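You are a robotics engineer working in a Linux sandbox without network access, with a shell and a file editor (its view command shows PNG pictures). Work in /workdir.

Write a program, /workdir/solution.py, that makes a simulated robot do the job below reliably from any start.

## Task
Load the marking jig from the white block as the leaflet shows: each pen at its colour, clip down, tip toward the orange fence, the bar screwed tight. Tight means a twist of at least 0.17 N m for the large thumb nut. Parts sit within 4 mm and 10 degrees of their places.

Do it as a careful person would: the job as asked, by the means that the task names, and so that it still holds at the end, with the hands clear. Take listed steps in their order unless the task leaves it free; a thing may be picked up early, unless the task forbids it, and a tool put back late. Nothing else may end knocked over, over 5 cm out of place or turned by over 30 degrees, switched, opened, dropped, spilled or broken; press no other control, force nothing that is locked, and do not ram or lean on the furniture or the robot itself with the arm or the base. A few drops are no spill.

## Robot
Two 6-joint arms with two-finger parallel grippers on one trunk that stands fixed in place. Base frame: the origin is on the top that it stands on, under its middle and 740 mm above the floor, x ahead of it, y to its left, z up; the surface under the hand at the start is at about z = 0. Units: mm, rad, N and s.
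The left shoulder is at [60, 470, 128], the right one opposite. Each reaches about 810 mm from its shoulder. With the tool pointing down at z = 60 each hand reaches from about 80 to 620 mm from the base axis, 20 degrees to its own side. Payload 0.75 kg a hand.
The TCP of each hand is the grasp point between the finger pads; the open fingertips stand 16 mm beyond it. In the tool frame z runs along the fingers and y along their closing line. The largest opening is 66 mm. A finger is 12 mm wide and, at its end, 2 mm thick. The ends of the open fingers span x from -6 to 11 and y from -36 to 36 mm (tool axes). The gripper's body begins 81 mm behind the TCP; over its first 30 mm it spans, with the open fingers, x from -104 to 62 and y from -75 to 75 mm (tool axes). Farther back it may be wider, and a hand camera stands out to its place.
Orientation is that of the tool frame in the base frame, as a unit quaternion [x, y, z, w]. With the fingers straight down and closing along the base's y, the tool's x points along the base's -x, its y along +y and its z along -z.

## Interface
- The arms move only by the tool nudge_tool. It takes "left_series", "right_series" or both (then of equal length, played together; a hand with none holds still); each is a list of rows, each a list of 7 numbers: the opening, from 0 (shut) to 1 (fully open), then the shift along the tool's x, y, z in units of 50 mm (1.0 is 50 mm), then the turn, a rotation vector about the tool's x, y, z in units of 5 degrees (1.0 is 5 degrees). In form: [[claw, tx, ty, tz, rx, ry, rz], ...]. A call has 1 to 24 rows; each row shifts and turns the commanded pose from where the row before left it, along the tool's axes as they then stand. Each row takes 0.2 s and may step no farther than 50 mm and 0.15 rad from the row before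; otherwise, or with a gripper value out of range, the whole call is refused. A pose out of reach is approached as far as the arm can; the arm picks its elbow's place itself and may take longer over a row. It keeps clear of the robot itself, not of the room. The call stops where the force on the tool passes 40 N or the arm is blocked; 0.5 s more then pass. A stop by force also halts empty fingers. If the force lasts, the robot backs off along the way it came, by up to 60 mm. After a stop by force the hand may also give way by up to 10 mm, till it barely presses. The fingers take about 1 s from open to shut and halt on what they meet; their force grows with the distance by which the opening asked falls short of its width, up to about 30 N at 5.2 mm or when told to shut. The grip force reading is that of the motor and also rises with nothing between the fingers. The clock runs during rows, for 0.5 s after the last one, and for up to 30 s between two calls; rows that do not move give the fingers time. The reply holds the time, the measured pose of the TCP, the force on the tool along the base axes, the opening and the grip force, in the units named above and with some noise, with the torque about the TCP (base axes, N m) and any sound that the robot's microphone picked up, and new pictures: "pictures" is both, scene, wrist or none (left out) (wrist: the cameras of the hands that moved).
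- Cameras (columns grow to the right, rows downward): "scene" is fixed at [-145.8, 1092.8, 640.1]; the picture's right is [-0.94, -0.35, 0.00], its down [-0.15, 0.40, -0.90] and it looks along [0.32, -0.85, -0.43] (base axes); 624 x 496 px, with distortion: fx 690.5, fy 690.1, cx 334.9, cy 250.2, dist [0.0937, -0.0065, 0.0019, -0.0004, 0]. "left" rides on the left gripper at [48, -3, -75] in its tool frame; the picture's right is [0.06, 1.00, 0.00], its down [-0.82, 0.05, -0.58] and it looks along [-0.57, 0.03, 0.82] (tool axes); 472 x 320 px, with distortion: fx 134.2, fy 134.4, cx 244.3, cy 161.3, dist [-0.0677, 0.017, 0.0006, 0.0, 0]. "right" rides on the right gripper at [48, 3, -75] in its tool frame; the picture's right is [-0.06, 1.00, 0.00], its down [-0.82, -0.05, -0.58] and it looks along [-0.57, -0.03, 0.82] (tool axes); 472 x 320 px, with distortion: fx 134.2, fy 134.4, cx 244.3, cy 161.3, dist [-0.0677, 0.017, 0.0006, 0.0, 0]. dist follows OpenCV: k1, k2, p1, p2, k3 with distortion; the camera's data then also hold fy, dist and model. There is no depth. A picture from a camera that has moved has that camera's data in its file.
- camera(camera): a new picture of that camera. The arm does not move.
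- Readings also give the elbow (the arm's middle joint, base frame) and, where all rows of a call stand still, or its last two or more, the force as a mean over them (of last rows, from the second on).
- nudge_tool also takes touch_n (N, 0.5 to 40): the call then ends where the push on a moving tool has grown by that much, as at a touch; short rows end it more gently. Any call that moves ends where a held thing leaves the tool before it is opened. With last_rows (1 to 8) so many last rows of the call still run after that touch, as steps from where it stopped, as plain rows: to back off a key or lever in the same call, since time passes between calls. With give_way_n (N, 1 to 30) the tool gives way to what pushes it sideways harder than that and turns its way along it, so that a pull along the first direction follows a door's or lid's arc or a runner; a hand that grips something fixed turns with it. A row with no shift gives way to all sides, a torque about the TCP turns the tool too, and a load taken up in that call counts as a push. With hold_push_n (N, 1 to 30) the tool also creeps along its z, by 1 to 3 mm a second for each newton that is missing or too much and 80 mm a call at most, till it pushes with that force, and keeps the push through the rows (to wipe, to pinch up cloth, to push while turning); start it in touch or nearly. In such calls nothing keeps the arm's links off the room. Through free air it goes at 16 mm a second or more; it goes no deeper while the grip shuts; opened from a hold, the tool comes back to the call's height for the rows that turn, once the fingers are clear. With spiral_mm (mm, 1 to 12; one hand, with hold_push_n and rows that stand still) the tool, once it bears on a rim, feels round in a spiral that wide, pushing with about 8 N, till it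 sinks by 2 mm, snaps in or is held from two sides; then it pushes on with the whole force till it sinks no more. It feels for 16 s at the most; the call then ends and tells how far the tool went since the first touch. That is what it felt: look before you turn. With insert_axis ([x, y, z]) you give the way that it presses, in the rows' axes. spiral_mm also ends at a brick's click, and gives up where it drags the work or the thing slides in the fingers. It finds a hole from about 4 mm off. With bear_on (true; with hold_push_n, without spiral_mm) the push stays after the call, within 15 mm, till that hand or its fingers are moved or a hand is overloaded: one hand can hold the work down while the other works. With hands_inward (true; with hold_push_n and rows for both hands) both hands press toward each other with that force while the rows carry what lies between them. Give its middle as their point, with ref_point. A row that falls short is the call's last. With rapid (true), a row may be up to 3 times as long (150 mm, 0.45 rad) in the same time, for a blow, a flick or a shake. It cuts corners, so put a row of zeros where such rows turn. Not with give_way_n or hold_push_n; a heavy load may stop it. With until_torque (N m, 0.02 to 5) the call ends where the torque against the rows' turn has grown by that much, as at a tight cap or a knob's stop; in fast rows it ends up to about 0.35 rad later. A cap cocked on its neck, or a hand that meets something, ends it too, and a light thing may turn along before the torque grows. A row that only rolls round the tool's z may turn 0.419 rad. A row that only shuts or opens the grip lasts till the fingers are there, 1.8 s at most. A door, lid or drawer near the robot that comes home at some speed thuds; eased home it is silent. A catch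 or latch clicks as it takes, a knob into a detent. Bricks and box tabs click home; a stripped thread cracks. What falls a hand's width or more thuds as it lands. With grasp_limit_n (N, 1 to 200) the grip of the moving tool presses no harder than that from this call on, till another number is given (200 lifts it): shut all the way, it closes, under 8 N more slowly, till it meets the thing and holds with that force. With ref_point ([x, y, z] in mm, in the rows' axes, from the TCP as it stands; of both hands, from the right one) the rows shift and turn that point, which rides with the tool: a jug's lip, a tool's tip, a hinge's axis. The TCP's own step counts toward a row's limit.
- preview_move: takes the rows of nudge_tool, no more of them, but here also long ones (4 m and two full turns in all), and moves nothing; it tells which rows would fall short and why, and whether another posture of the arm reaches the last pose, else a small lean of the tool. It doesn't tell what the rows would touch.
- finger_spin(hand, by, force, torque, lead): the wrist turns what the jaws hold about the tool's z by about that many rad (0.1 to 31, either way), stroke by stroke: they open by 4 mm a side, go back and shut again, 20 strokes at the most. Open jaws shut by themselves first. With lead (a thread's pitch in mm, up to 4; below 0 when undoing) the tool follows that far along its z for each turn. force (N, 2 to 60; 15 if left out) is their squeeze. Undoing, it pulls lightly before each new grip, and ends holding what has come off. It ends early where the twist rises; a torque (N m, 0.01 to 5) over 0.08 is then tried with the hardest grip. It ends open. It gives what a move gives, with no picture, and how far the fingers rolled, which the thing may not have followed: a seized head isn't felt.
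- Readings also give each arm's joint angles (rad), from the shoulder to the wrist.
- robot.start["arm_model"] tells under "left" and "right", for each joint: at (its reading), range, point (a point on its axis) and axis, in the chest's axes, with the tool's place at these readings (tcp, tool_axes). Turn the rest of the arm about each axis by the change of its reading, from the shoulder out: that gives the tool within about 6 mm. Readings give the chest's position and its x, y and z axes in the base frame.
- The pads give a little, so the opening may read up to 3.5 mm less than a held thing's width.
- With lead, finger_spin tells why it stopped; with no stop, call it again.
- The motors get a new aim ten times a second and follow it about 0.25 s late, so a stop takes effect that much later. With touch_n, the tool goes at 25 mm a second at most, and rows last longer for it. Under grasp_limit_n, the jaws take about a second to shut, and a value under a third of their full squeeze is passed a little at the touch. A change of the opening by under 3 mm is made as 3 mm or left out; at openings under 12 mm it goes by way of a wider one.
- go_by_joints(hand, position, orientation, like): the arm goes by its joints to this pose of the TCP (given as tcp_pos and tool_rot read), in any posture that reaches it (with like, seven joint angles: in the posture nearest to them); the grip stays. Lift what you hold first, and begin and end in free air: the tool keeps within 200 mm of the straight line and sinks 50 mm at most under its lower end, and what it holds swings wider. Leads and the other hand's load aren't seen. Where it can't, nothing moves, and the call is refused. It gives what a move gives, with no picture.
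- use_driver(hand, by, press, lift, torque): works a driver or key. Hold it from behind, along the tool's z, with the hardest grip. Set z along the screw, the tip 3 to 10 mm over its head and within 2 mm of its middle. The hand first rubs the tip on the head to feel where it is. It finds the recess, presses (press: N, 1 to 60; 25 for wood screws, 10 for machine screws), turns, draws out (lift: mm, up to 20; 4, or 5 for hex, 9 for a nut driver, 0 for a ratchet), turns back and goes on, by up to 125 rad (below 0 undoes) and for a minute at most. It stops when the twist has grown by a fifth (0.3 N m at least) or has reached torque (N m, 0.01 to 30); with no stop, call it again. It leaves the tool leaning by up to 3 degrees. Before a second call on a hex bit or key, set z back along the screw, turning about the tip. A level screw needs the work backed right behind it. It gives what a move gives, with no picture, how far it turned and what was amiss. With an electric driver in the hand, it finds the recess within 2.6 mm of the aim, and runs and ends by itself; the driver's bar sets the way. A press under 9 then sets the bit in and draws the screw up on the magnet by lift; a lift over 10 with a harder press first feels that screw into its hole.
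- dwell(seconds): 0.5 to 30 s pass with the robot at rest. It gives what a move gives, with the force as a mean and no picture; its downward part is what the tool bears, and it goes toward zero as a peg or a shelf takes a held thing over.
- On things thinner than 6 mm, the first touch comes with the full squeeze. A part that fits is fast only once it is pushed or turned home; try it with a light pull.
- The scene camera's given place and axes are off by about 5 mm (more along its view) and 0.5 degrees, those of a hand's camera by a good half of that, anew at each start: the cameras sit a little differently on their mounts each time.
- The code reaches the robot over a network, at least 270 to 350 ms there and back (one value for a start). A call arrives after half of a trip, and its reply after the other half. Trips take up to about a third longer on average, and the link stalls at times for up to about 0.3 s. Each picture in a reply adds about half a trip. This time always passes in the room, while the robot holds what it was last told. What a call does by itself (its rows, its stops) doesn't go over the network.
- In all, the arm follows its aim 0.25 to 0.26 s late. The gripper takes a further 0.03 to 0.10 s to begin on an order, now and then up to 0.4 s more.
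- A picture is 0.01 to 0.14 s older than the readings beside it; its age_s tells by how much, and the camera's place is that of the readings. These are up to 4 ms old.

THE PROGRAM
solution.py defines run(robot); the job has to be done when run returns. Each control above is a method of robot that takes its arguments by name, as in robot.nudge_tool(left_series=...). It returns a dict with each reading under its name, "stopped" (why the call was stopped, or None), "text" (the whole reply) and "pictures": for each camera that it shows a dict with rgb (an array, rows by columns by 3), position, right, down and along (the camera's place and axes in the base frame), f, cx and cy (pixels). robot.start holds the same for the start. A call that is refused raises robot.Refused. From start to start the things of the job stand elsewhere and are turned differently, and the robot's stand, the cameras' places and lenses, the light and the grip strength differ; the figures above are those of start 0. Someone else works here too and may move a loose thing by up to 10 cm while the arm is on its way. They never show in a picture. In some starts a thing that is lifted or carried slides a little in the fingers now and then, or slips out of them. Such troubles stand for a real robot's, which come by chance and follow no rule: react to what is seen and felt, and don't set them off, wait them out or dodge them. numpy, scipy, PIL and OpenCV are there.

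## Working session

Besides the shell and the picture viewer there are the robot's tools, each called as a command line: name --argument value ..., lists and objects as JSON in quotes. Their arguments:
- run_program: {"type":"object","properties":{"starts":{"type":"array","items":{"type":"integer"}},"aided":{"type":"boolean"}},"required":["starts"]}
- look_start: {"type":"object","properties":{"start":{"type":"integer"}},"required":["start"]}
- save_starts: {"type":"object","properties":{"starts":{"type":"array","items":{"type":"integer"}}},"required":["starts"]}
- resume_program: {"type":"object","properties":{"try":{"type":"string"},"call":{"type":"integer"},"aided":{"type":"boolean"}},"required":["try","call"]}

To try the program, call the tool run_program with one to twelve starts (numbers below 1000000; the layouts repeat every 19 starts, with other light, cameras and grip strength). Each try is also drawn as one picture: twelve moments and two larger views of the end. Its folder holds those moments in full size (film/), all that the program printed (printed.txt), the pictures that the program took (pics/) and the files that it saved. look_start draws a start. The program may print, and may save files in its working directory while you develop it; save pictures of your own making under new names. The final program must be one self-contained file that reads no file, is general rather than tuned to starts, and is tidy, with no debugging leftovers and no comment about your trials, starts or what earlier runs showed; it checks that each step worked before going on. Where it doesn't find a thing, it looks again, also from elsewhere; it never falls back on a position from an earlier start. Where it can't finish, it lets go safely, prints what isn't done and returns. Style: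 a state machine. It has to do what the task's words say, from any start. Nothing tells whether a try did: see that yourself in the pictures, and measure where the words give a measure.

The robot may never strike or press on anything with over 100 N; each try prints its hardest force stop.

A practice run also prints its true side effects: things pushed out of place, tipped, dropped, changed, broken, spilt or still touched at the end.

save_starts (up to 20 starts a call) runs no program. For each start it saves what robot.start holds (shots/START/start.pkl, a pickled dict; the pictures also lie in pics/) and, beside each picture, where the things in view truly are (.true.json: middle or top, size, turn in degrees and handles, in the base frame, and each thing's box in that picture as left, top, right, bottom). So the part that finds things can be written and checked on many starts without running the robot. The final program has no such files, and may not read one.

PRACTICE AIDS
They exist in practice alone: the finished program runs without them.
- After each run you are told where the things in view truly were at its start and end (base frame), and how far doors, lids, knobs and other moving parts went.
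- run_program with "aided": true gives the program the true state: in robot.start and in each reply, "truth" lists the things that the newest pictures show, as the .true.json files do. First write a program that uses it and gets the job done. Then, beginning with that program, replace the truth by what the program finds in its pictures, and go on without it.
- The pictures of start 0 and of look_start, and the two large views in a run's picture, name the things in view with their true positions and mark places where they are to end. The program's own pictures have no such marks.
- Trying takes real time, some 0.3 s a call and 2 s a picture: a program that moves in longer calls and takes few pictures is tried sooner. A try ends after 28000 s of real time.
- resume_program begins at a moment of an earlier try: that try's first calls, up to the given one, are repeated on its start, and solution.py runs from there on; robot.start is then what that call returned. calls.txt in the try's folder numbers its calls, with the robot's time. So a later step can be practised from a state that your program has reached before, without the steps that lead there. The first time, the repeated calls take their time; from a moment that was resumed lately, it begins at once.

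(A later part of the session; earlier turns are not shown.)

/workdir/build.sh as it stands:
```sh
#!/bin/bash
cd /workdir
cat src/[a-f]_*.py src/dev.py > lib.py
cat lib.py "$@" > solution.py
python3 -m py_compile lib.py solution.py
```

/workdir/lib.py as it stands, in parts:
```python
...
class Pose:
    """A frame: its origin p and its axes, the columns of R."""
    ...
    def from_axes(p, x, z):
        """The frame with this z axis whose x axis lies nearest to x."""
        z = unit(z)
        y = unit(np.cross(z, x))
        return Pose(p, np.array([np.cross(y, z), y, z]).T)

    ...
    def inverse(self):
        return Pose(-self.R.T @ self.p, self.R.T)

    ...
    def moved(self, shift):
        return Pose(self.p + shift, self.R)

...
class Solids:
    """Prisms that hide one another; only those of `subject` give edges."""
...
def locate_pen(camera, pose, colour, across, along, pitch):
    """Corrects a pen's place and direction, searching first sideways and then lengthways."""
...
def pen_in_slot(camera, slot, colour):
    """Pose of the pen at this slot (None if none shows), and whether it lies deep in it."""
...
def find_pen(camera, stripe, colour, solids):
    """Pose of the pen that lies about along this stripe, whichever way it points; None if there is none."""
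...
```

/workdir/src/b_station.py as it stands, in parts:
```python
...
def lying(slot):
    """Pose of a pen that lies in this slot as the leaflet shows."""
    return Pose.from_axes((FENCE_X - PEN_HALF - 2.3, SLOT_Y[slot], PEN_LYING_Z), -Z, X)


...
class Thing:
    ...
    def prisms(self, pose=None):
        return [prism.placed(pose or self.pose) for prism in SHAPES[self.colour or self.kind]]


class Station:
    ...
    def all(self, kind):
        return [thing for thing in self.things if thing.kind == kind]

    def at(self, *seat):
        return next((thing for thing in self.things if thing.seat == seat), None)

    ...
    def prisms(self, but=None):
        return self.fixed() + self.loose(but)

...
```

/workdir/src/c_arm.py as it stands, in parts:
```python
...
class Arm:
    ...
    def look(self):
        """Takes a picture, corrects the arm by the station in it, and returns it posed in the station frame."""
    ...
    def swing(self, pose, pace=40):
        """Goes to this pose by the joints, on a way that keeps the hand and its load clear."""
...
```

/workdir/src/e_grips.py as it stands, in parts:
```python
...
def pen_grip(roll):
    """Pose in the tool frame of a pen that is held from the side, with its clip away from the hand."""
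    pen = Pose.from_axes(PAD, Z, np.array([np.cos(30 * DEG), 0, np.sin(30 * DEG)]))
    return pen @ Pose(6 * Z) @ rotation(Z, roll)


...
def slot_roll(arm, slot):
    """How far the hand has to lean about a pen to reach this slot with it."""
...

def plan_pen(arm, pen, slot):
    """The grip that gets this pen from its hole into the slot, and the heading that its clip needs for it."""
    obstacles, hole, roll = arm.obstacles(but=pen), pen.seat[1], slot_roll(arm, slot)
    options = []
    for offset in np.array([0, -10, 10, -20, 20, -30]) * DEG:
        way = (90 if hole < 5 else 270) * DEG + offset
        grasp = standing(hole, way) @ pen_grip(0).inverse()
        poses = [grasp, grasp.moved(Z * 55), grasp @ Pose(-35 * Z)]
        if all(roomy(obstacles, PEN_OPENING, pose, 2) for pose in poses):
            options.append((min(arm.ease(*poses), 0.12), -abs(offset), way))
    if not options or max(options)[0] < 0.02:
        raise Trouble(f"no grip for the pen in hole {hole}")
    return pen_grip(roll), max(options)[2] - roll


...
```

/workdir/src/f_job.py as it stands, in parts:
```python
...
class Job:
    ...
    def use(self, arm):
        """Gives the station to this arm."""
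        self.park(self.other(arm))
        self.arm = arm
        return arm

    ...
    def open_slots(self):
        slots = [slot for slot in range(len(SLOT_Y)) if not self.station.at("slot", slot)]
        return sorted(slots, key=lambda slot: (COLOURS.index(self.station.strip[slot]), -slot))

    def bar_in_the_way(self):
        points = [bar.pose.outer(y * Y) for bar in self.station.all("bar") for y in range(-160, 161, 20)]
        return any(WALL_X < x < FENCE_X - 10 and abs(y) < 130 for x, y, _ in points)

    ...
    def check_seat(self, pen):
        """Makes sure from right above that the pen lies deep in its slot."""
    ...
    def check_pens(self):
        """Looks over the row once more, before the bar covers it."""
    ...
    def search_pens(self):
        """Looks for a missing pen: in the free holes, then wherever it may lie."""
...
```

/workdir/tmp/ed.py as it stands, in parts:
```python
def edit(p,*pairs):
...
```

```bash
cd /workdir && sed -n 1,350p src/f_job.py
```

```text
# ----------------------------------------------------------------------------- the job

FIRST_VIEWS = {"left": (340, 150, 310), "right": (330, -260, 300)}
PARKING = {"left": Pose((260, 330, 300), DOWN), "right": Pose((250, -350, 300), DOWN)}
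TABLE_VIEWS = [("right", 400, -170), ("right", 130, -180), ("left", 130, 100), ("left", 400, 60)]
PEN_VIEWS = [("left", 300, 60), ("left", 300, 240), ("right", 300, -130)] + TABLE_VIEWS
PEN_WIDTH, BAR_WIDTH, NUT_WIDTH = 10.5, 19.5, 23.3      # as the opening reads in a full grip
TIGHT_TWIST = 0.27
PATIENCE = 10                                           # setbacks in a row before the job is given up


class Job:
    """The state machine: each state is a method that does one step and returns the next state."""

    def __init__(self, robot):
        self.robot, self.station = robot, Station()
        self.arms = {side: Arm(robot, side, self.station) for side in ("right", "left")}
        self.left = self.arms["left"]
        self.arm, self.thing = None, None       # who works on what
        self.plan = None                        # what the states of one step hand on to each other
        self.surveys = 0
        self.pens_checked = False
        self.tight = set()
        self.setbacks, self.best = 0, 0

    def run(self):
        state = self.wake_up
        while state:
            trace_state(self, state)
            try:
                state = state()
            except Trouble as trouble:
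                print(f"{state.__name__}: {trouble}")
                self.setbacks += 1
                state = self.recover if self.setbacks < PATIENCE else self.give_up

    # ---- helpers

    def other(self, arm):
        return self.arms["left" if arm.side == "right" else "right"]

    def park(self, arm):
        if np.linalg.norm(arm.pose().p - PARKING[arm.side].p) > 30:
            arm.swing(PARKING[arm.side])

    def use(self, arm):
        """Gives the station to this arm."""
        self.park(self.other(arm))
        self.arm = arm
        return arm

    def lose(self, thing, reason):
        self.station.things.remove(thing)
        raise Trouble(reason)

    def open_slots(self):
        slots = [slot for slot in range(len(SLOT_Y)) if not self.station.at("slot", slot)]
        return sorted(slots, key=lambda slot: (COLOURS.index(self.station.strip[slot]), -slot))

    def bar_in_the_way(self):
        points = [bar.pose.outer(y * Y) for bar in self.station.all("bar") for y in range(-160, 161, 20)]
        return any(WALL_X < x < FENCE_X - 10 and abs(y) < 130 for x, y, _ in points)

    def close_look(self, place, distance):
        """A picture of this place from the nearer arm that can take it."""
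        for side in ("left", "right") if place[1] > -20 else ("right", "left"):
            for further in (0, 40, 80):
                self.arms[side].opening = FULL_OPENING
                if camera := self.use(self.arms[side]).overlook(place, distance + further):
                    return camera
        raise Trouble(f"no view of {place.round()}")

    def nut_places(self, camera):
        """Where the picture shows nuts, apart from those on the studs."""
        camera = copy.copy(camera)
        for nut in self.station.all("nut"):
            for prism in nut.prisms() if nut.seat else []:
                camera.hide_prism(prism)
        return rough_nuts(camera)

    def read_clip(self, hole):
        """Middle of the top of the pen in this hole and the heading of its clip; None if there is no pen."""
        arm, dips = self.left, np.zeros(360)
        arm.opening = 24
        views = [over(HOLES[hole], 171, front * DEG, arm.mount.p) for front in (180, 135, 225, 95)]
        for count, view in enumerate(view for view in views if arm.ease(view) > 0.02):
            arm.swing(view)
            camera = arm.look()
            if np.linalg.norm((camera.pose.p - HOLES[hole])[:2]) > 4:
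                arm.slide(view)
                camera = arm.look()
            seen = pen_top(camera, hole)
            if seen is None and count == 0:
                return None
            if seen:
                middle, dips = seen[0], dips + seen[1]
            rival = np.roll(dips, 180 - dips.argmax())[np.abs(np.arange(360) - 180) > 35].max()
            print("   top", hole, dips.argmax(), dips.max().round(2), rival.round(2), middle - HOLES[hole])
            if dips.max() > max(0.12, 2 * rival):
                break
        return middle * (1, 1, 0), dips.argmax() * DEG

    # ---- states: what comes next

    def decide(self):
        station = self.station
        progress = len(self.tight) + sum(bool(thing.seat) and thing.seat[0] != "hole" for thing in station.things)
        if progress > self.best:
            self.setbacks, self.best = 0, progress
        if not all(arm.oriented for arm in self.arms.values()):
            return self.find_station
        if not station.strip:
            return self.read_strip
        if any(pen.colour is None for pen in station.all("pen")):
            return self.read_block
        if not self.surveys:
            return self.survey
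        if self.open_slots():
            return self.lift_bar if self.bar_in_the_way() else self.choose_pen
        if not self.pens_checked:
            return self.check_pens
        if not station.at("studs", 0):
            return self.lift_bar if station.all("bar") else self.survey
        for side in self.arms:
            if side not in self.tight:
                self.plan = side
                return self.screw_nut if station.at("stud", side) else self.lift_nut
        return self.finish

    def recover(self):
        """Gets the hands free after a setback."""
        reply = self.left.call("dwell", seconds=1.5)
        for arm in self.arms.values():
            arm.note(reply)
            if arm.load and arm.width < 5:
                print(f"the {arm.load.kind} has slipped out of the {arm.side} hand")
                self.pens_checked = False
                if arm.load.kind == "nut" and np.linalg.norm((arm.pose().p - STUDS[arm.side])[:2]) < 10:
                    arm.leave(36, started_nut(arm.side), ("stud", arm.side))
                arm.load = None
            if arm.load:
                self.arm, self.thing = arm, arm.load
                return dict(pen=self.return_pen, bar=self.put_bar_aside, nut=self.hand_nut_over)[arm.load.kind]
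        for arm in sorted(self.arms.values(), key=lambda arm: arm.pose().p[2]):
            if arm.oriented:
                arm.open(min(arm.width + 12, FULL_OPENING) if arm.opening == 0 else arm.opening)
                self.park(arm)
        return self.decide

    def finish(self):
        for arm in self.arms.values():
            self.park(arm)
        print("The jig is loaded.")

    def give_up(self):
        """Lets go where things stay put, clears the hands and tells what is left."""
        for arm in self.arms.values():
            with contextlib.suppress(Trouble):
                if arm.load:
                    self.set_down(arm)
            with contextlib.suppress(Trouble):
                arm.open(min(arm.width + 12, FULL_OPENING))
                self.park(arm)
        left = [f"slot {slot + 1}" for slot in range(len(SLOT_Y)) if not self.station.at("slot", slot)]
        left += [] if self.station.at("studs", 0) else ["the bar"]
        left += [f"the {side} nut" for side in self.arms if side not in self.tight]
        print("Not done:", ", ".join(left) or "clearing the hands")

    def set_down(self, arm):
        """Lowers the load, as it is held, onto whatever lies below it."""
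        corners = arm.pose().outer(np.vstack([lattice(prism.corners, 8) for prism in arm.carried()]))
        drop = (corners[:, 2] - Solids(self.station.prisms()).heights(corners)).min()
        arm.slide(arm.pose().moved(-Z * drop), pace=6)
        arm.leave(arm.width + 10, arm.pose() @ arm.held)
        arm.slide(arm.pose().moved(Z * 40))

    # ---- states: getting to know the station

    def wake_up(self):
        for arm in self.arms.values():
            arm.fit_mount(Camera(self.robot.start["pictures"][arm.side]))
            arm.wake()
        self.station.things = [Thing("pen", standing(hole, 0), seat=("hole", hole)) for hole in range(len(HOLES))]
        return self.decide

    def find_station(self):
        shift = 20 * self.setbacks * heading(2.4 * self.setbacks)
        lost = [arm for arm in self.arms.values() if not arm.oriented]
        for arm in lost:
            arm.travel([arm.reach(Pose(FIRST_VIEWS[arm.side] + shift, DOWN))])
        for arm in lost:
            arm.look()
        if not all(arm.oriented for arm in lost):
            raise Trouble("the jig is not in view")
        return self.decide

    def read_strip(self):
        """Reads the strip's colours until two views agree."""
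        arm, readings = self.use(self.left), []
        for place in ((270, 40, 200), (280, 10, 210), (260, 60, 220), (290, 30, 240)):
            arm.swing(Pose(place, DOWN))
            camera, solids = arm.look(), Solids(self.station.prisms())
            colours = [strip_colour(camera, solids, slot) for slot in range(len(SLOT_Y))]
            if arm.located and None not in colours and colours in readings:
                self.station.strip = colours
                return self.decide
            readings.append(colours)
        raise Trouble("the colour strip is not clear")

    def read_block(self):
        """Reads the pens' colours from the side, from further places until they match the strip."""
        arm, pens = self.use(self.left), [pen for pen in self.station.all("pen") if pen.colour is None]
        votes = {pen: [] for pen in pens}
        for x in (345, 324, 366, 303):
            arm.swing(Pose.from_axes((x, 255, 95), Z, (0, -1, -0.9)) @ Pose(-arm.mount.p - 160 * Z))
            camera, solids = arm.look(), Solids(self.station.prisms())
            for pen in pens:
                votes[pen] += filter(None, [barrel_colour(camera, solids, pen.seat[1])])
            colours = {pen: Counter(seen).most_common(1)[0][0] for pen, seen in votes.items() if seen}
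            if Counter(colours.get(pen, pen.colour) for pen in self.station.all("pen")) == Counter(self.station.strip):
                break
        for pen in pens:
            pen.colour = colours.get(pen, "grey")
        print("   colours", self.station.strip, votes.values())
        return self.decide

    def survey(self):
        """Looks over the table for the easel and for all things whose place is not known."""
        station, easels, known = self.station, [], len(self.station.things)
        shift = 40 * min(self.setbacks, 1) * heading(2.4 * self.setbacks)
        for side, x, y in TABLE_VIEWS:
            self.arms[side].opening = FULL_OPENING
            camera = self.use(self.arms[side]).overlook(shift + (x, y, 0), 340)
            if camera is None:
                continue
            if not station.all("bar") and (bar := rough_bar(camera, 20)):
                station.things.append(Thing("bar", locate_bar(camera, bar, station.prisms()) or bar))
            for place in self.nut_places(camera):
                if all(np.linalg.norm((nut.pose.p - place)[:2]) > 28 for nut in station.all("nut")):
                    station.things.append(Thing("nut", upright(place * (1, 1, 0))))
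            if x > 300 and station.all("bar"):
                easels += filter(None, [locate_easel(camera, station.all("bar")[0].prisms()[:1])])
        if easels:
            station.easel = min(easels, key=lambda pose: pose.p[0]).moved(-8 * X)
        self.surveys += 1
        print("   survey", [(t.kind, t.pose.p.round()) for t in station.things if not t.seat], station.easel.p)
        if len(station.things) == known and self.surveys > 1:
            raise Trouble("nothing new was found on the table")
        return self.decide

    # ---- states: the pens

    def choose_pen(self):
        slot, pens = self.open_slots()[0], self.station.all("pen")
        strays = [pen for pen in pens if not pen.seat]
        stock = [pen for pen in pens if pen.seat and pen.seat[0] == "hole" and pen.colour == self.station.strip[slot]]
        if strays:
            self.thing = strays[0]
            return self.lift_stray
        if len(pens) < len(SLOT_Y) or not stock:
            return self.search_pens
        self.thing = max(stock, key=lambda pen: pen.seat[1])
        self.plan = (slot, *plan_pen(self.use(self.left), self.thing, slot))
        return self.turn_pen

    def turn_pen(self):
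        """Turns the pen in its hole until its clip points away from where the hand will come from."""
        arm, pen, (_, _, goal) = self.left, self.thing, self.plan
        axis = HOLES[pen.seat[1]]
        for _ in range(5):
            seen = self.read_clip(pen.seat[1])
            if seen is None:
                self.lose(pen, f"there is no pen in hole {pen.seat[1]}")
            top, clip = seen
            if abs(wrap(goal - clip)) < 7 * DEG:
                return self.lift_pen
            step = np.clip(wrap(goal - clip), -125 * DEG, 125 * DEG)
            front = max((clip, clip + np.pi), key=lambda angle: min(0.3, arm.ease(
                *[over(axis, 137, angle + share * step) for share in np.linspace(0, 1, 12)])) - 0.01 * np.cos(angle))
            arm.swing(over(top, 171, front))
            arm.slide(over(top, 137, front), pace=8)
            arm.settle(over(top, 137, front), (2, 2, 3), (3, 3, 3))
            arm.shut(PEN_WIDTH, force=12)
            arm.slide(over(axis, 137, front + step))
            arm.open(24)
            arm.slide(over(axis, 171, front + step))
        raise Trouble("the pen's clip does not come round")

    def lift_pen(self):
        arm, pen, (_, grip, clip) = self.left, self.thing, self.plan
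        stand = standing(pen.seat[1], clip)
        grasp = stand @ grip.inverse()
        arm.opening = PEN_OPENING
        arm.swing(grasp @ Pose(-35 * Z))
        colour = barrel_colour(arm.look(), Solids(self.station.prisms()), pen.seat[1])
        if colour not in (None, pen.colour):
            pen.colour = colour
            raise Trouble(f"the pen in hole {pen.seat[1]} is {colour}")
        arm.slide(grasp, pace=8)
        arm.settle(grasp, (1.2, 1.2, 2))
        arm.shut(PEN_WIDTH)
        arm.look()
        arm.take(pen, grip.moved((arm.pose().inner(stand.p) - grip.p) * (1, 0, 1)))
        arm.slide(arm.pose().moved(Z * 55), pace=10)
        return self.lay_pen

    def check_hold(self, arm):
        """Looks at the held pen; tells whether it has slid, and then takes note of how it lies."""
        camera, pose = arm.look(), arm.pose() @ arm.held
        pose, match = locate_pen(camera, pose, arm.load.colour, 0.4, 3, 1.2)
        if match.good < 0.68:
            wide = locate_pen(camera, arm.pose() @ arm.held, arm.load.colour, 0.8, 10, 8)
            pose, match = max(wide, (pose, match), key=lambda fit: fit[1].good)
        step = (arm.pose().inverse() @ pose).minus(arm.held) * (1, 0, 1, 0, 1, 0)
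        print("   hold", step[:3], round(step[4] / DEG, 1), round(match.good, 2))
        if match.good < 0.45:
            raise Trouble("the pen does not lie in the fingers as it should")
        slid = np.linalg.norm(step[:3]) > 1.5 or abs(step[4]) > 3 * DEG
        if slid:
            arm.held = arm.held.nudged(step)
        return slid

    def lay_pen(self):
        arm, slot = self.left, self.plan[0]

        def place(rise):
            return lying(slot).moved(Z * rise) @ arm.held.inverse()

        arm.swing(place(32))
        self.check_hold(arm)
        for _ in range(3):
            arm.slide(place(14), pace=5)
            arm.settle(place(14), (0.8, 1.3, 3))
            if not self.check_hold(arm):
                break
        if not roomy(arm.obstacles(), 18, place(0), -2.5):
            raise Trouble("the pen has slid too far to be laid down")
        arm.settle(place(14), (0.9, 1.5, 3))
        arm.slide(place(0), pace=4)
        arm.leave(18, lying(slot), ("slot", slot))
        arm.slide(place(40))
        self.check_seat(self.thing)
        return self.decide

    def check_seat(self, pen):
        """Makes sure from right above that the pen lies deep in its slot."""
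        arm, slot = self.left, pen.seat[1]
        for rise in (15, -8, 0):
```

```bash
cd /workdir && sed -n 350,700p src/f_job.py
```

```text
        for rise in (15, -8, 0):
            pose, seated = pen_in_slot(arm.look(), slot, pen.colour)
            if seated:
                return
            arm.slide(arm.pose().moved(Z * rise))
        if pose is None:
            self.lose(pen, f"the pen is not in slot {slot + 1}")
        pen.pose, pen.seat = pose, None
        raise Trouble(f"the pen does not lie right in slot {slot + 1}")

    def check_pens(self):
        """Looks over the row once more, before the bar covers it."""
        arm = self.use(self.left)
        if not self.station.at("studs", 0) and not self.bar_in_the_way():
            doubted = list(range(len(SLOT_Y)))
            while doubted:
                slot = doubted.pop()
                arm.opening = FULL_OPENING
                arm.swing((lying(slot) @ plan_slot(arm, slot).inverse()).moved(Z * 45))
                camera = self.check_seat(self.station.at("slot", slot))
        self.pens_checked = True
        return self.decide

    def search_pens(self):
        """Looks for a missing pen: in the free holes, then wherever it may lie."""
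        station, pens = self.station, self.station.all("pen")
        if len(pens) == len(SLOT_Y):
            for pen in pens:
                pen.colour = None if pen.seat[0] == "hole" else pen.colour
            raise Trouble("the pens' colours do not match the strip")
        missing = list(Counter(station.strip) - Counter(pen.colour for pen in pens))
        self.use(self.left)
        for hole in station.free_holes():
            if self.read_clip(hole):
                station.things.append(Thing("pen", standing(hole, 0), missing[0], ("hole", hole)))
                return self.decide
        shift, tried = 30 * (self.setbacks > 1) * heading(2.4 * self.setbacks), []
        for side, x, y in PEN_VIEWS:
            self.arms[side].opening = FULL_OPENING
            camera = self.use(self.arms[side]).overlook(shift + (x, y, 0), 290)
            for stripe in rough_pens(camera, station.prisms(), camera.pose.p, 220) if camera else []:
                if all(np.linalg.norm(stripe.p - place) > 20 for place in tried):
                    tried.append(stripe.p)
                    if pen := self.inspect(stripe.p, missing):
                        station.things.append(pen)
                        return self.decide
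        raise Trouble("a pen is missing")

    def inspect(self, place, colours):
        """A pen of one of these colours that a close look shows about this place, if there is one."""
        with contextlib.suppress(Trouble):
            camera, prisms = self.close_look(place, 180), self.station.prisms()
            for stripe, colour in itertools.product(rough_pens(camera, prisms, place, 100), colours):
                pose = find_pen(camera, stripe, colour, Solids(prisms))
                known = pose and any(np.linalg.norm((pen.pose.p - pose.p)[:2]) < 6 and pen.pose.p[2] > pose.p[2] - 6
                                     for pen in self.station.all("pen"))
                if pose and not known and lying_colour(camera, pose) == colour:
                    return Thing("pen", pose, colour)

    def lift_stray(self):
        arm, pen = self.use(self.left), self.thing
        grasp, grip, arm.opening = plan_stray(arm, pen)
        arm.swing(grasp.moved(Z * 40))
        pose, match = locate_pen(arm.look(), pen.pose, pen.colour, 3, 5, 2)
        if match.good < 0.5:
            self.lose(pen, f"the {pen.colour} pen is not where it was seen")
        pen.pose = pose
        grasp, grip, arm.opening = plan_stray(arm, pen)
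        arm.slide(grasp.moved(Z * 20), pace=8)
        arm.settle(grasp.moved(Z * 20), (1.5, 1.5, 3))
        arm.slide(grasp, pace=5)
        arm.shut(PEN_WIDTH)
        arm.take(pen, grip)
        arm.slide(grasp.moved(Z * 40), pace=8)
        return self.return_pen

    def return_pen(self):
        """Stands the held pen in a free hole, where its clip can be seen and turned."""
        arm = self.left
        self.check_hold(arm)
        hole, way = plan_return(arm)

        def place(rise):
            return standing(hole, way).moved(Z * rise) @ arm.held.inverse()

        arm.swing(place(52))
        self.check_hold(arm)
        arm.slide(place(47), pace=4)
        arm.settle(place(47), (1.2, 1.2, 3))
        arm.slide(place(3), pace=6)
        arm.leave(PEN_OPENING, standing(hole, way), ("hole", hole))
        arm.slide(arm.pose() @ Pose(-35 * Z))
        return self.decide

    # ---- states: the bar

    def lift_bar(self):
        station, bar = self.station, self.station.all("bar")[0]
        camera = self.close_look(bar.pose.p, 240)
        pose = locate_bar(camera, rough_bar(camera, bar.pose.p[2]) or bar.pose, station.prisms(but=bar))
        for _ in range(3):
            if pose is None:
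                self.lose(bar, "the bar is not where it was seen")
            bar.pose = pose
            arm, style, opening, seat = plan_bar(self.arms.values(), bar)
            print("   bar plan", arm.side, style, opening)
            self.use(arm).opening = opening
            arm.swing((bar.pose @ bar_grip(*style)).moved(Z * 35))
            pose = locate_bar(arm.look(), bar.pose, station.prisms(but=bar), 0.5)
            if pose and np.linalg.norm(pose.minus(bar.pose) * (1, 1, 1, 50, 50, 50)) < 2.5:
                break
        else:
            raise Trouble("the bar's place is not clear")
        grasp = pose @ bar_grip(*style)
        arm.slide(grasp, pace=6)
        arm.settle(grasp)
        arm.shut(BAR_WIDTH)
        self.thing, self.plan = bar, seat
        arm.take(bar, bar_grip(*style[:3], 0).inverse())
        arm.slide(arm.pose().moved(Z * 70), pace=8)
        return self.put_bar_aside if self.open_slots() or not self.pens_checked else self.lay_bar

    def watch_bar(self, holder, watcher):
        """Finds how the bar lies in the fingers: the holding hand sees its middle, the other hand one end."""
        pose, cov, others = None, None, self.station.prisms()
        for arm in (holder, watcher):
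            camera = arm.look()
            pose = pose or holder.pose() @ holder.held
            prior = own_spread(pose, (0.6, 0.3, 0.5), (0.7, 0.5, 0.5)) if cov is None else 4 * cov + own_spread(pose, (0.1, 4, 0.2), (0.2, 0.1, 0.02))
            before = pose
            pose, match = locate_thing(camera, BAR, pose, others, prior, 12)
            print("   watch", arm.side, pose.minus(before) / [1, 1, 1, DEG, DEG, DEG], match.count, round(match.good, 2), "at", pose.p)
            if match.good < 0.33:
                raise Trouble("the bar does not lie in the fingers as it should")
            cov = match.cov
        holder.held = holder.pose().inverse() @ pose
        return pose

    def lay_bar(self):
        arm, seat = self.arm, self.plan
        watcher = self.other(arm)

        def place(rise):
            return seat.moved(Z * rise) @ arm.held.inverse()

        arm.swing(place(45))
        arm.look()
        arm.slide(place(32), pace=4)
        watcher.opening = FULL_OPENING
        watcher.swing(Pose(STUDS[watcher.side] + (45, 0, 135), DOWN))
        for attempt in range(8):
            self.watch_bar(arm, watcher)
            aside = 0.9 * min(attempt // 2, 1) * heading(2.4 * attempt)
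            arm.slide(place(28).moved(aside), pace=3)
            arm.settle(place(28).moved(aside), (0.6, 0.6, 1.5), (0.6, 1.2, 0.2))
            arm.slide(place(1).moved(aside), pace=3)
            height = arm.pose().outer(arm.held.p)[2] - seat.p[2]
            print("   bar height", height.round(1), arm.reply[arm.side + "_ft_force"])
            if height < 6:
                break
            arm.slide(place(32), pace=5)
        else:
            raise Trouble("the bar does not go onto the studs")
        arm.leave(30, seat, ("studs", 0))
        arm.slide(arm.pose().moved(Z * 50))
        for looker in (arm, watcher):
            pose, match = locate_thing(looker.look(), BAR, seat, self.station.prisms(but=self.thing), spread((1, 1, 3), (1, 1, 0.5)), 10)
            print("   bar seat", pose.minus(seat) / [1, 1, 1, DEG, DEG, DEG], match.count, round(match.good, 2))
            if match.good > 0.35 and (np.abs(pose.minus(seat)) < (2, 2.5, 5.5, 2 * DEG, 1, DEG)).all():
                return self.decide
        self.thing.seat = None
        raise Trouble("the bar does not lie on the studs")

    def put_bar_aside(self):
        """Lays the held bar on its rest, to take it anew."""
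        arm = self.use(self.arm)
        rest = Pose((460, 0, 22.5)) @ rotation(Z, 0 if (arm.pose() @ arm.held).R[1, 1] > 0 else np.pi)
        arm.slide(arm.pose().moved(Z * 25), pace=6)
        arm.swing((rest @ arm.held.inverse()).moved(Z * 30))
        arm.slide(rest @ arm.held.inverse(), pace=5)
        arm.leave(32, rest)
        arm.slide(arm.pose().moved(Z * 40))
        return self.decide

    # ---- states: the nuts

    def lift_nut(self):
        """Takes a nut: straight, by the stud's own arm, if it can; else in any way, to hand it over."""
        station, own = self.station, self.arms[self.plan]
        nuts = [nut for nut in station.all("nut") if not nut.seat]
        if not nuts:
            return self.survey
        nut = min(nuts, key=lambda nut: own.chain.sign * nut.pose.p[1])
        for _ in range(3):
            camera = self.close_look(nut.pose.p, 170)
            places = [place for place in self.nut_places(camera) if np.linalg.norm((place - nut.pose.p)[:2]) < 30]
            place = min(places, key=lambda place: np.linalg.norm(place - nut.pose.p), default=nut.pose.p)
            if np.linalg.norm((place - nut.pose.p)[:2]) < 12:
                break
            nut.pose = Pose(place, nut.pose.R)
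        pose = nut_from_above(camera, place, Solids(station.prisms(but=nut)))
        if pose is None:
            self.lose(nut, "the nut is not where it was seen")
        if nut.pose.R[2, 2] < -0.9 and pose.R[2, 2] > 0.9:
            pose = Pose(pose.p, nut.pose.R)
        nut.pose = pose
        arm, grasp, opening, straight = plan_nut(own, self.other(own), nut)
        self.use(arm).opening = opening
        print("   nut plan", pose.p, pose.R[:, 2], arm.side, straight, grasp.R[:, 2], grasp.R[:, 0], arm.opening)
        arm.swing(grasp @ Pose(-40 * Z))
        grasp = grasp.moved(self.follow_nut(arm.look(), nut))
        arm.slide(grasp, pace=6)
        arm.settle(grasp)
        arm.shut(NUT_WIDTH)
        camera, held = arm.look(), grasp.inverse() @ nut.pose
        if straight:
            self.follow_nut(camera, nut)
            if nut_is_flipped(camera, nut.pose.p + NUT_HALF * Z):
                nut.pose = nut.pose @ rotation(X, np.pi)
                raise Trouble("the nut stands on its head")
        self.thing = nut
        arm.take(nut, Pose(arm.pose().inner(nut.pose.p) * (1, straight, 1), held.R))
        arm.slide(arm.pose().moved(Z * 45), pace=10)
        return self.set_nut if straight else self.hand_nut_over

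    def follow_nut(self, camera, nut):
        """Corrects the place of a nut by its hole, if that faces up; returns the correction."""
        if abs(nut.pose.R[2, 2]) < 0.9:
            return np.zeros(3)
        hole = nut_hole(camera, nut.pose.p + NUT_HALF * Z)
        if hole is None:
            self.lose(nut, "the nut is no longer there")
        shift = hole - NUT_HALF * Z - nut.pose.p
        print("   nut shift", shift)
        nut.pose = nut.pose.moved(shift)
        return shift

    def hand_nut_over(self):
        """Sets the held nut down on the table, as upright as it can, where the stud's own arm can take it."""
        arm = self.use(self.arm)
        arm.slide(arm.pose().moved(Z * 12), pace=6)
        pose, after = plan_handover(arm, self.arms[self.plan])
        print("   handover", after.p, after.R[:, 2], pose.R[:, 2])
        arm.swing(pose.moved(Z * 30))
        arm.look()
        arm.slide(pose, pace=5)
        arm.leave(38, after)
        arm.slide(pose.moved(Z * 45))
        return self.decide

    def watch_nut(self, arm):
        """Makes sure that the nut has not slid in the fingers."""
        camera = arm.look()
        top = arm.pose().outer(arm.held.p - NUT_HALF * Z)
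        hole = nut_hole(camera, top)
        print("   hole in hand", None if hole is None else hole - top)
        if hole is None or np.linalg.norm(hole - top) > 1.2:
            raise Trouble("the nut has slid in the fingers")

    def set_nut(self):
        """Sets the nut on its stud, where it sinks by the length of the thread's lead-in."""
        arm = self.arm
        seat = started_nut(arm.side).p

        def place(rise):
            return Pose(seat + Z * rise - DOWN @ arm.held.p, DOWN)

        arm.swing(place(30))
        self.watch_nut(arm)
        for attempt in range(6):
            aside = 0.8 * min(attempt // 2, 1) * heading(2.4 * attempt)
            arm.slide(place(11).moved(aside), pace=4)
            self.watch_nut(arm)
            arm.settle(place(9).moved(aside), (0.5, 0.5, 1.5), tries=8)
            arm.slide(place(0).moved(aside), pace=3)
            miss = arm.pose().outer(arm.held.p) - seat
            print("   nut on", miss)
            if miss[2] < 2.5:
                self.watch_nut(arm)
                arm.roll(arm.chain.sign * (2.7 * arm.chain.sign - arm.q[5]), 0.3)
                arm.leave(36, started_nut(arm.side), ("stud", arm.side))
                return self.screw_nut
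        raise Trouble("the nut does not go onto the stud")

    def gauge_nut(self, arm, nut):
        """Measures how high the nut stands on its stud."""
        for _ in range(2):
            height = nut_on_stud(arm.look(), STUDS[arm.side])
            print("   height", height, nut.pose.p[2])
            if height and height < NUT_STARTED_Z + 3:
                nut.pose = Pose(STUDS[arm.side] + Z * max(height, NUT_HOME_Z))
                return
        self.lose(nut, f"the nut is not on the {arm.side} stud")

    def screw_nut(self):
        """Runs the nut down stroke by stroke, slowly near the end, and tightens it."""
        arm = self.use(self.arms[self.plan])
        nut, sign = self.station.at("stud", arm.side), arm.chain.sign
        arm.opening = 36
        if np.linalg.norm(arm.pose().p - nut.pose.p) > 20:
            arm.swing(Pose(nut.pose.p + 40 * Z, DOWN))
            self.gauge_nut(arm, nut)
            arm.slide(Pose(nut.pose.p + NUT_DEPTH * Z, DOWN), pace=6)
        snug = False
        for stroke in range(16):
            arm.roll((-1.0 if snug else -2.8) - sign * arm.q[5], 0.4)
            if stroke % 4 == 0 or snug:
                self.gauge_nut(arm, nut)
            arm.settle(Pose.from_axes(nut.pose.p + NUT_DEPTH * Z, arm.pose().R[:, 0], -Z), (1, 1, 1.2))
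            arm.shut(NUT_WIDTH)
            start = arm.q[5]
            if snug:
                free = arm.roll(1.2, 0.04, until_torque=TIGHT_TWIST)
            else:
                free = arm.roll(2.8 - sign * start, 0.4 if nut.pose.p[2] > NUT_HOME_Z + 1.2 else 0.12, until_torque=0.12)
            turns = sign * (arm.q[5] - start) / (2 * np.pi)
            nut.pose = Pose(nut.pose.p - Z * min(turns, nut.pose.p[2] - NUT_HOME_Z))
            print("   stroke", stroke, snug, free, round(turns, 3), nut.pose.p[2].round(2), arm.pose().p - STUDS[arm.side], arm.width, arm.reply[arm.side + "_torque"])
            arm.open(36)
            if snug and not free:
                break
            snug = not free
        else:
            raise Trouble("the nut does not get tight")
        if nut.pose.p[2] > NUT_HOME_Z + 2:
            raise Trouble("the nut jams above the bar")
        self.tight.add(arm.side)
        arm.slide(arm.pose().moved(Z * 50))
        return self.decide


def run(robot):
    Job(robot).run()
```

```bash
cd /workdir && cat tmp/ed.py && cat tmp/lk.py && cat src/x8.py && ls runs | tail -5 && ls runs/016* | head -30
```

```text
def edit(p,*pairs):
    s=open(p).read()
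    for a,b in pairs:
        if isinstance(a,tuple):
            i=s.index(a[0]); j=s.index(a[1],i) if a[1] else len(s); s=s[:i]+b+s[j:]
        else:
            assert s.count(a)==1,(p,a,s.count(a)); s=s.replace(a,b)
    open(p,'w').write(s)
import sys; sys.path.insert(0,'/workdir')
from lib import *
import glob
def load(run,n):
    f=glob.glob(f'/workdir/runs/{run:03d}_*/look{n:03d}.pkl')[0] if isinstance(run,int) else f'{run}/look{n:03d}.pkl'
    d=pickle.load(open(f,'rb')); c=Camera.__new__(Camera); c.__dict__.update(d['cam']); c.pose=Pose(*c.pose); c.rgb=c.rgb.astype(np.float32); c.mask=c.mask.astype(np.float32)
    d['camera']=c; d['tool']=c.pose@Pose(*d['mount']).inverse(); return d
def sheet(ims,cols,out='/workdir/tmp/a.png'):
    H=max(i.shape[0] for i in ims);W=max(i.shape[1] for i in ims)
    ims=[np.pad(i,((0,H-i.shape[0]),(0,W-i.shape[1]),(0,0))) for i in ims]
    while len(ims)%cols: ims.append(ims[0]*0)
    cv2.imwrite(out,np.vstack([np.hstack(ims[i:i+cols]) for i in range(0,len(ims),cols)]))
def crop(c,x0,y0,x1,y1,k,label=''):
    im=cv2.resize(c.rgb[y0:y1,x0:x1].astype(np.uint8),None,fx=k,fy=k,interpolation=cv2.INTER_CUBIC)[...,::-1].copy()
    cv2.putText(im,str(label),(4,14),0,0.5,(0,200,255),1); return im
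if __name__=='__main__':
    run=int(sys.argv[1]); x0,y0,x1,y1=map(int,sys.argv[2].split(',')); k=float(sys.argv[3]); cols=int(sys.argv[4])
    sheet([crop(load(run,int(n))['camera'],x0,y0,x1,y1,k,n) for n in sys.argv[5:]],cols)

def run(robot):
    job = Job(robot); job.wake_up(); job.find_station()
    arm = job.arms["right"]
    arm.swing(Pose((150,-330,200), DOWN))
    sh = arm.chain.shoulder + arm.error[:3]
    def pv(pose):
        q = arm.solve(pose)
        if q is None: return "none"
        r = robot.preview_move(right_series=arm.rows([q]))
        return r
    r = pv(Pose(sh*(1,1,0)+(5,132,19), DOWN)); print({k:v for k,v in r.items()})
    for dist in (100,120,140,160,180,200):
        for front in (0,90,180,270):
            for tilt in (0,):
                a = 60*DEG
                p = Pose.from_axes(sh*(1,1,0)+dist*heading(a)+19*Z, heading(a+front*DEG+0.2), -Z)
                r = pv(p); print(dist, front, None if r=="none" else arm.solve(p).round(2), r if r=="none" else r["text"][:230].replace("\n"," "))
    try:
        arm.travel([arm.reach(Pose(sh*(1,1,0)+(5,132,60), DOWN))])
    except Trouble as t: print("T", t)
    print(arm.reply["text"][:700]); print(arm.reply.keys(), arm.q-arm.aim)
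016_start44
016_start45
016_start46
016_start47
017_start47
runs/016_start42:
calls.txt
film
film.png
log.txt
look001.pkl
look002.pkl
look003.pkl
look004.pkl
look005.pkl
look006.pkl
look007.pkl
look008.pkl
look009.pkl
look010.pkl
look011.pkl
look012.pkl
look013.pkl
look014.pkl
look015.pkl
look016.pkl
look017.pkl
look018.pkl
look019.pkl
look020.pkl
look021.pkl
look022.pkl
look023.pkl
look024.pkl
look025.pkl
```

```bash
cd /workdir && cat > tmp/e1.py <<'EOF'
import sys; sys.path.insert(0,'tmp')
from ed import edit
edit('src/f_job.py',
("        self.surveys = 0\n", ""),
(("        if not self.surveys:\n", "        for side in self.arms:\n            if side not in self.tight"),
'''        if not station.all("bar"):
            return self.survey
        if not station.at("studs", 0):
            if self.pens_checked or self.bar_in_the_way():
                return self.lift_bar
            return self.choose_pen if self.open_slots() else self.check_pens
'''),
("        self.surveys += 1\n", ""),
(" == known and self.surveys > 1:", " == known:"),
(("    def check_pens(self):", "    def search_pens(self):"),
'''    def check_pens(self):
        """Looks over the row once more, before the bar covers it."""
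        arm, doubted = self.use(self.left), self.station.all("pen")
        arm.opening = 18
        for middle in (2, 7):
            arm.swing(slot_view(arm, middle))
            camera = arm.look()
            doubted = [pen for pen in doubted
                       if abs(pen.seat[1] - middle) > 2 or not pen_in_slot(camera, pen.seat[1], pen.colour)[1]]
        for pen in doubted:
            arm.swing(slot_view(arm, pen.seat[1]))
            self.check_seat(pen)
        self.pens_checked = True
        return self.decide

'''),
('''        pose, match = locate_pen(arm.look(), pen.pose, pen.colour, 3, 5, 2)
        if match.good < 0.5:
''','''        stripe = Pose.from_axes(pen.pose.p, np.cross(pen.pose.R[:, 2], Z), Z)
        pose = find_pen(arm.look(), stripe, pen.colour, Solids(self.station.prisms(but=pen)))
        if pose is None:
'''),
("return self.put_bar_aside if self.open_slots() or not self.pens_checked else self.lay_bar","return self.lay_bar if self.pens_checked else self.put_bar_aside"),
)
edit('src/e_grips.py',
("def plan_pen(arm, pen, slot):", '''def slot_view(arm, slot):
    """Pose of the tool from which its camera looks down on a pen in this slot."""
    return lying(slot).moved(Z * 40) @ pen_grip(slot_roll(arm, slot)).inverse()


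def plan_pen(arm, pen, slot):'''))
EOF
python3 tmp/e1.py && ./build.sh && grep -n "pens_checked" src/f_job.py
```

```text
23:        self.pens_checked = False
120:            if self.pens_checked or self.bar_in_the_way():
136:                self.pens_checked = False
368:        self.pens_checked = True
469:        return self.lay_bar if self.pens_checked else self.put_bar_aside
```

run_program --starts '[47,36,41]' --aided true

```text
start 47: the program ran to its end; ended at 1207 s after 529 calls; force stops 0; side effects: none; picture: runs/018_start47/film.png
truly, at the start (base frame, mm): thick pen middle [301.0, 231.0, 76.0], turned 8.0 degrees; thick pen middle [259.0, 280.0, 76.0], turned -14.0 degrees; thick pen middle [385.0, 230.0, 76.0], turned 20.0 degrees; thick pen middle [385.0, 279.0, 76.0], turned 0.0 degrees; thick pen middle [259.0, 231.0, 76.0], turned -6.0 degrees; thick pen middle [301.0, 279.0, 76.0], turned 12.0 degrees; thick pen middle [427.0, 232.0, 76.0], turned -18.0 degrees; thick pen middle [343.0, 231.0, 76.0], turned 5.0 degrees; thick pen middle [427.0, 278.0, 76.0], turned 16.0 degrees; thick pen middle [343.0, 279.0, 76.0], turned -9.0 degrees; clamp bar middle [460.0, 0.0, 22.0], turned -90.0 degrees; large thumb nut middle [120.0, -136.0, 8.0], turned 171.0 degrees; large thumb nut middle [135.0, -292.0, 8.0], turned -152.0 degrees; pen grip middle [405.0, -445.0, 33.0], turned -70.0 degrees; ink refill middle [404.0, -386.0, 52.0], turned -90.0 degrees; pen grip middle [355.0, -445.0, 33.0], turned -90.0 degrees
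truly, at the end (base frame, mm): thick pen middle [312.0, 117.0, 27.0], turned 90.0 degrees; thick pen middle [313.0, 65.0, 27.0], turned 90.0 degrees; thick pen middle [313.0, 91.0, 27.0], turned -90.0 degrees; thick pen middle [313.0, 13.0, 27.0], turned 90.0 degrees; thick pen middle [313.0, 39.0, 27.0], turned 90.0 degrees; thick pen middle [312.0, -39.0, 27.0], turned -90.0 degrees; thick pen middle [313.0, -13.0, 27.0], turned 90.0 degrees; thick pen middle [313.0, -65.0, 27.0], turned 90.0 degrees; thick pen middle [312.0, -117.0, 27.0], turned 90.0 degrees; thick pen middle [312.0, -91.0, 27.0], turned 90.0 degrees; clamp bar middle [346.0, -1.0, 41.0], turned -90.0 degrees; large thumb nut middle [347.0, 147.0, 55.0], turned -36.0 degrees; large thumb nut middle [347.0, -147.0, 55.0], turned 179.0 degrees; ink refill middle [354.0, -386.0, 52.0], turned -90.0 degrees; pen grip middle [255.0, -445.0, 33.0], turned -80.0 degrees; pen grip middle [305.0, -445.0, 33.0], turned -60.0 degrees
The jig is loaded.

start 36: the program ran to its end; ended at 1210 s after 528 calls; force stops 0; side effects: none; picture: runs/018_start36/film.png
truly, at the start (base frame, mm): thick pen middle [301.0, 231.0, 76.0], turned 8.0 degrees; thick pen middle [259.0, 280.0, 76.0], turned -14.0 degrees; thick pen middle [385.0, 230.0, 76.0], turned 20.0 degrees; thick pen middle [385.0, 279.0, 76.0], turned 0.0 degrees; thick pen middle [259.0, 231.0, 76.0], turned -6.0 degrees; thick pen middle [301.0, 279.0, 76.0], turned 12.0 degrees; thick pen middle [427.0, 232.0, 76.0], turned -18.0 degrees; thick pen middle [343.0, 231.0, 76.0], turned 5.0 degrees; thick pen middle [427.0, 278.0, 76.0], turned 16.0 degrees; thick pen middle [343.0, 279.0, 76.0], turned -9.0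 degrees; clamp bar middle [460.0, 0.0, 22.0], turned -90.0 degrees; large thumb nut middle [421.0, -193.0, 8.0], turned 173.0 degrees; large thumb nut middle [335.0, -181.0, 13.0], turned 165.0 degrees; leaflet middle [605.0, 75.0, 133.0], turned -95.0 degrees; ink refill middle [304.0, -386.0, 52.0], turned -90.0 degrees; ink refill middle [254.0, -386.0, 52.0], turned -90.0 degrees
truly, at the end (base frame, mm): thick pen middle [312.0, 117.0, 27.0], turned 90.0 degrees; thick pen middle [312.0, 65.0, 27.0], turned 90.0 degrees; thick pen middle [313.0, 91.0, 27.0], turned 90.0 degrees; thick pen middle [312.0, 13.0, 27.0], turned -90.0 degrees; thick pen middle [314.0, 39.0, 27.0], turned 90.0 degrees; thick pen middle [313.0, -39.0, 27.0], turned 90.0 degrees; thick pen middle [313.0, -13.0, 27.0], turned 90.0 degrees; thick pen middle [313.0, -65.0, 27.0], turned -90.0 degrees; thick pen middle [312.0, -117.0, 27.0], turned -90.0 degrees; thick pen middle [311.0, -91.0, 27.0], turned 90.0 degrees; clamp bar middle [346.0, 0.0, 41.0], turned -90.0 degrees; large thumb nut middle [347.0, -147.0, 55.0], turned 149.0 degrees; large thumb nut middle [347.0, 147.0, 55.0], turned 30.0 degrees; ink refill middle [354.0, -386.0, 52.0], turned -90.0 degrees; pen grip middle [255.0, -445.0, 33.0], turned -80.0 degrees; pen grip middle [305.0, -445.0, 33.0], turned -60.0 degrees
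The jig is loaded.

start 41: the program ran to its end; ended at 1265 s after 520 calls; force stops 0; side effects: none; picture: runs/018_start41/film.png
truly, at the start (base frame, mm): thick pen middle [301.0, 231.0, 76.0], turned 8.0 degrees; thick pen middle [259.0, 280.0, 76.0], turned -14.0 degrees; thick pen middle [385.0, 230.0, 76.0], turned 20.0 degrees; thick pen middle [385.0, 279.0, 76.0], turned 0.0 degrees; thick pen middle [259.0, 231.0, 76.0], turned -6.0 degrees; thick pen middle [301.0, 279.0, 76.0], turned 12.0 degrees; thick pen middle [427.0, 232.0, 76.0], turned -18.0 degrees; thick pen middle [343.0, 231.0, 76.0], turned 5.0 degrees; thick pen middle [427.0, 278.0, 76.0], turned 16.0 degrees; thick pen middle [343.0, 279.0, 76.0], turned -9.0 degrees; clamp bar middle [460.0, 0.0, 22.0], turned -90.0 degrees; large thumb nut middle [310.0, -217.0, 16.0], turned -152.0 degrees; large thumb nut middle [111.0, -116.0, 8.0], turned 168.0 degrees; pen grip middle [405.0, -445.0, 33.0], turned -70.0 degrees; ink refill middle [404.0, -386.0, 52.0], turned -90.0 degrees; pen grip middle [355.0, -445.0, 33.0], turned -90.0 degrees
truly, at the end (base frame, mm): thick pen middle [314.0, 117.0, 27.0], turned 90.0 degrees; thick pen middle [313.0, 65.0, 27.0], turned 90.0 degrees; thick pen middle [314.0, 91.0, 27.0], turned 90.0 degrees; thick pen middle [314.0, 13.0, 27.0], turned 90.0 degrees; thick pen middle [312.0, 39.0, 27.0], turned -90.0 degrees; thick pen middle [314.0, -39.0, 27.0], turned -90.0 degrees; thick pen middle [314.0, -13.0, 27.0], turned 90.0 degrees; thick pen middle [313.0, -65.0, 27.0], turned -90.0 degrees; thick pen middle [313.0, -117.0, 27.0], turned -90.0 degrees; thick pen middle [314.0, -91.0, 27.0], turned -90.0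 degrees; clamp bar middle [346.0, 0.0, 41.0], turned -90.0 degrees; large thumb nut middle [347.0, -147.0, 55.0], turned -172.0 degrees; large thumb nut middle [347.0, 147.0, 55.0], turned -35.0 degrees; ink refill middle [254.0, -386.0, 52.0], turned -90.0 degrees; ink refill middle [304.0, -386.0, 52.0], turned -90.0 degrees; ink refill middle [354.0, -386.0, 52.0], turned -90.0 degrees
lift_nut: the nut is no longer there
The jig is loaded.
```

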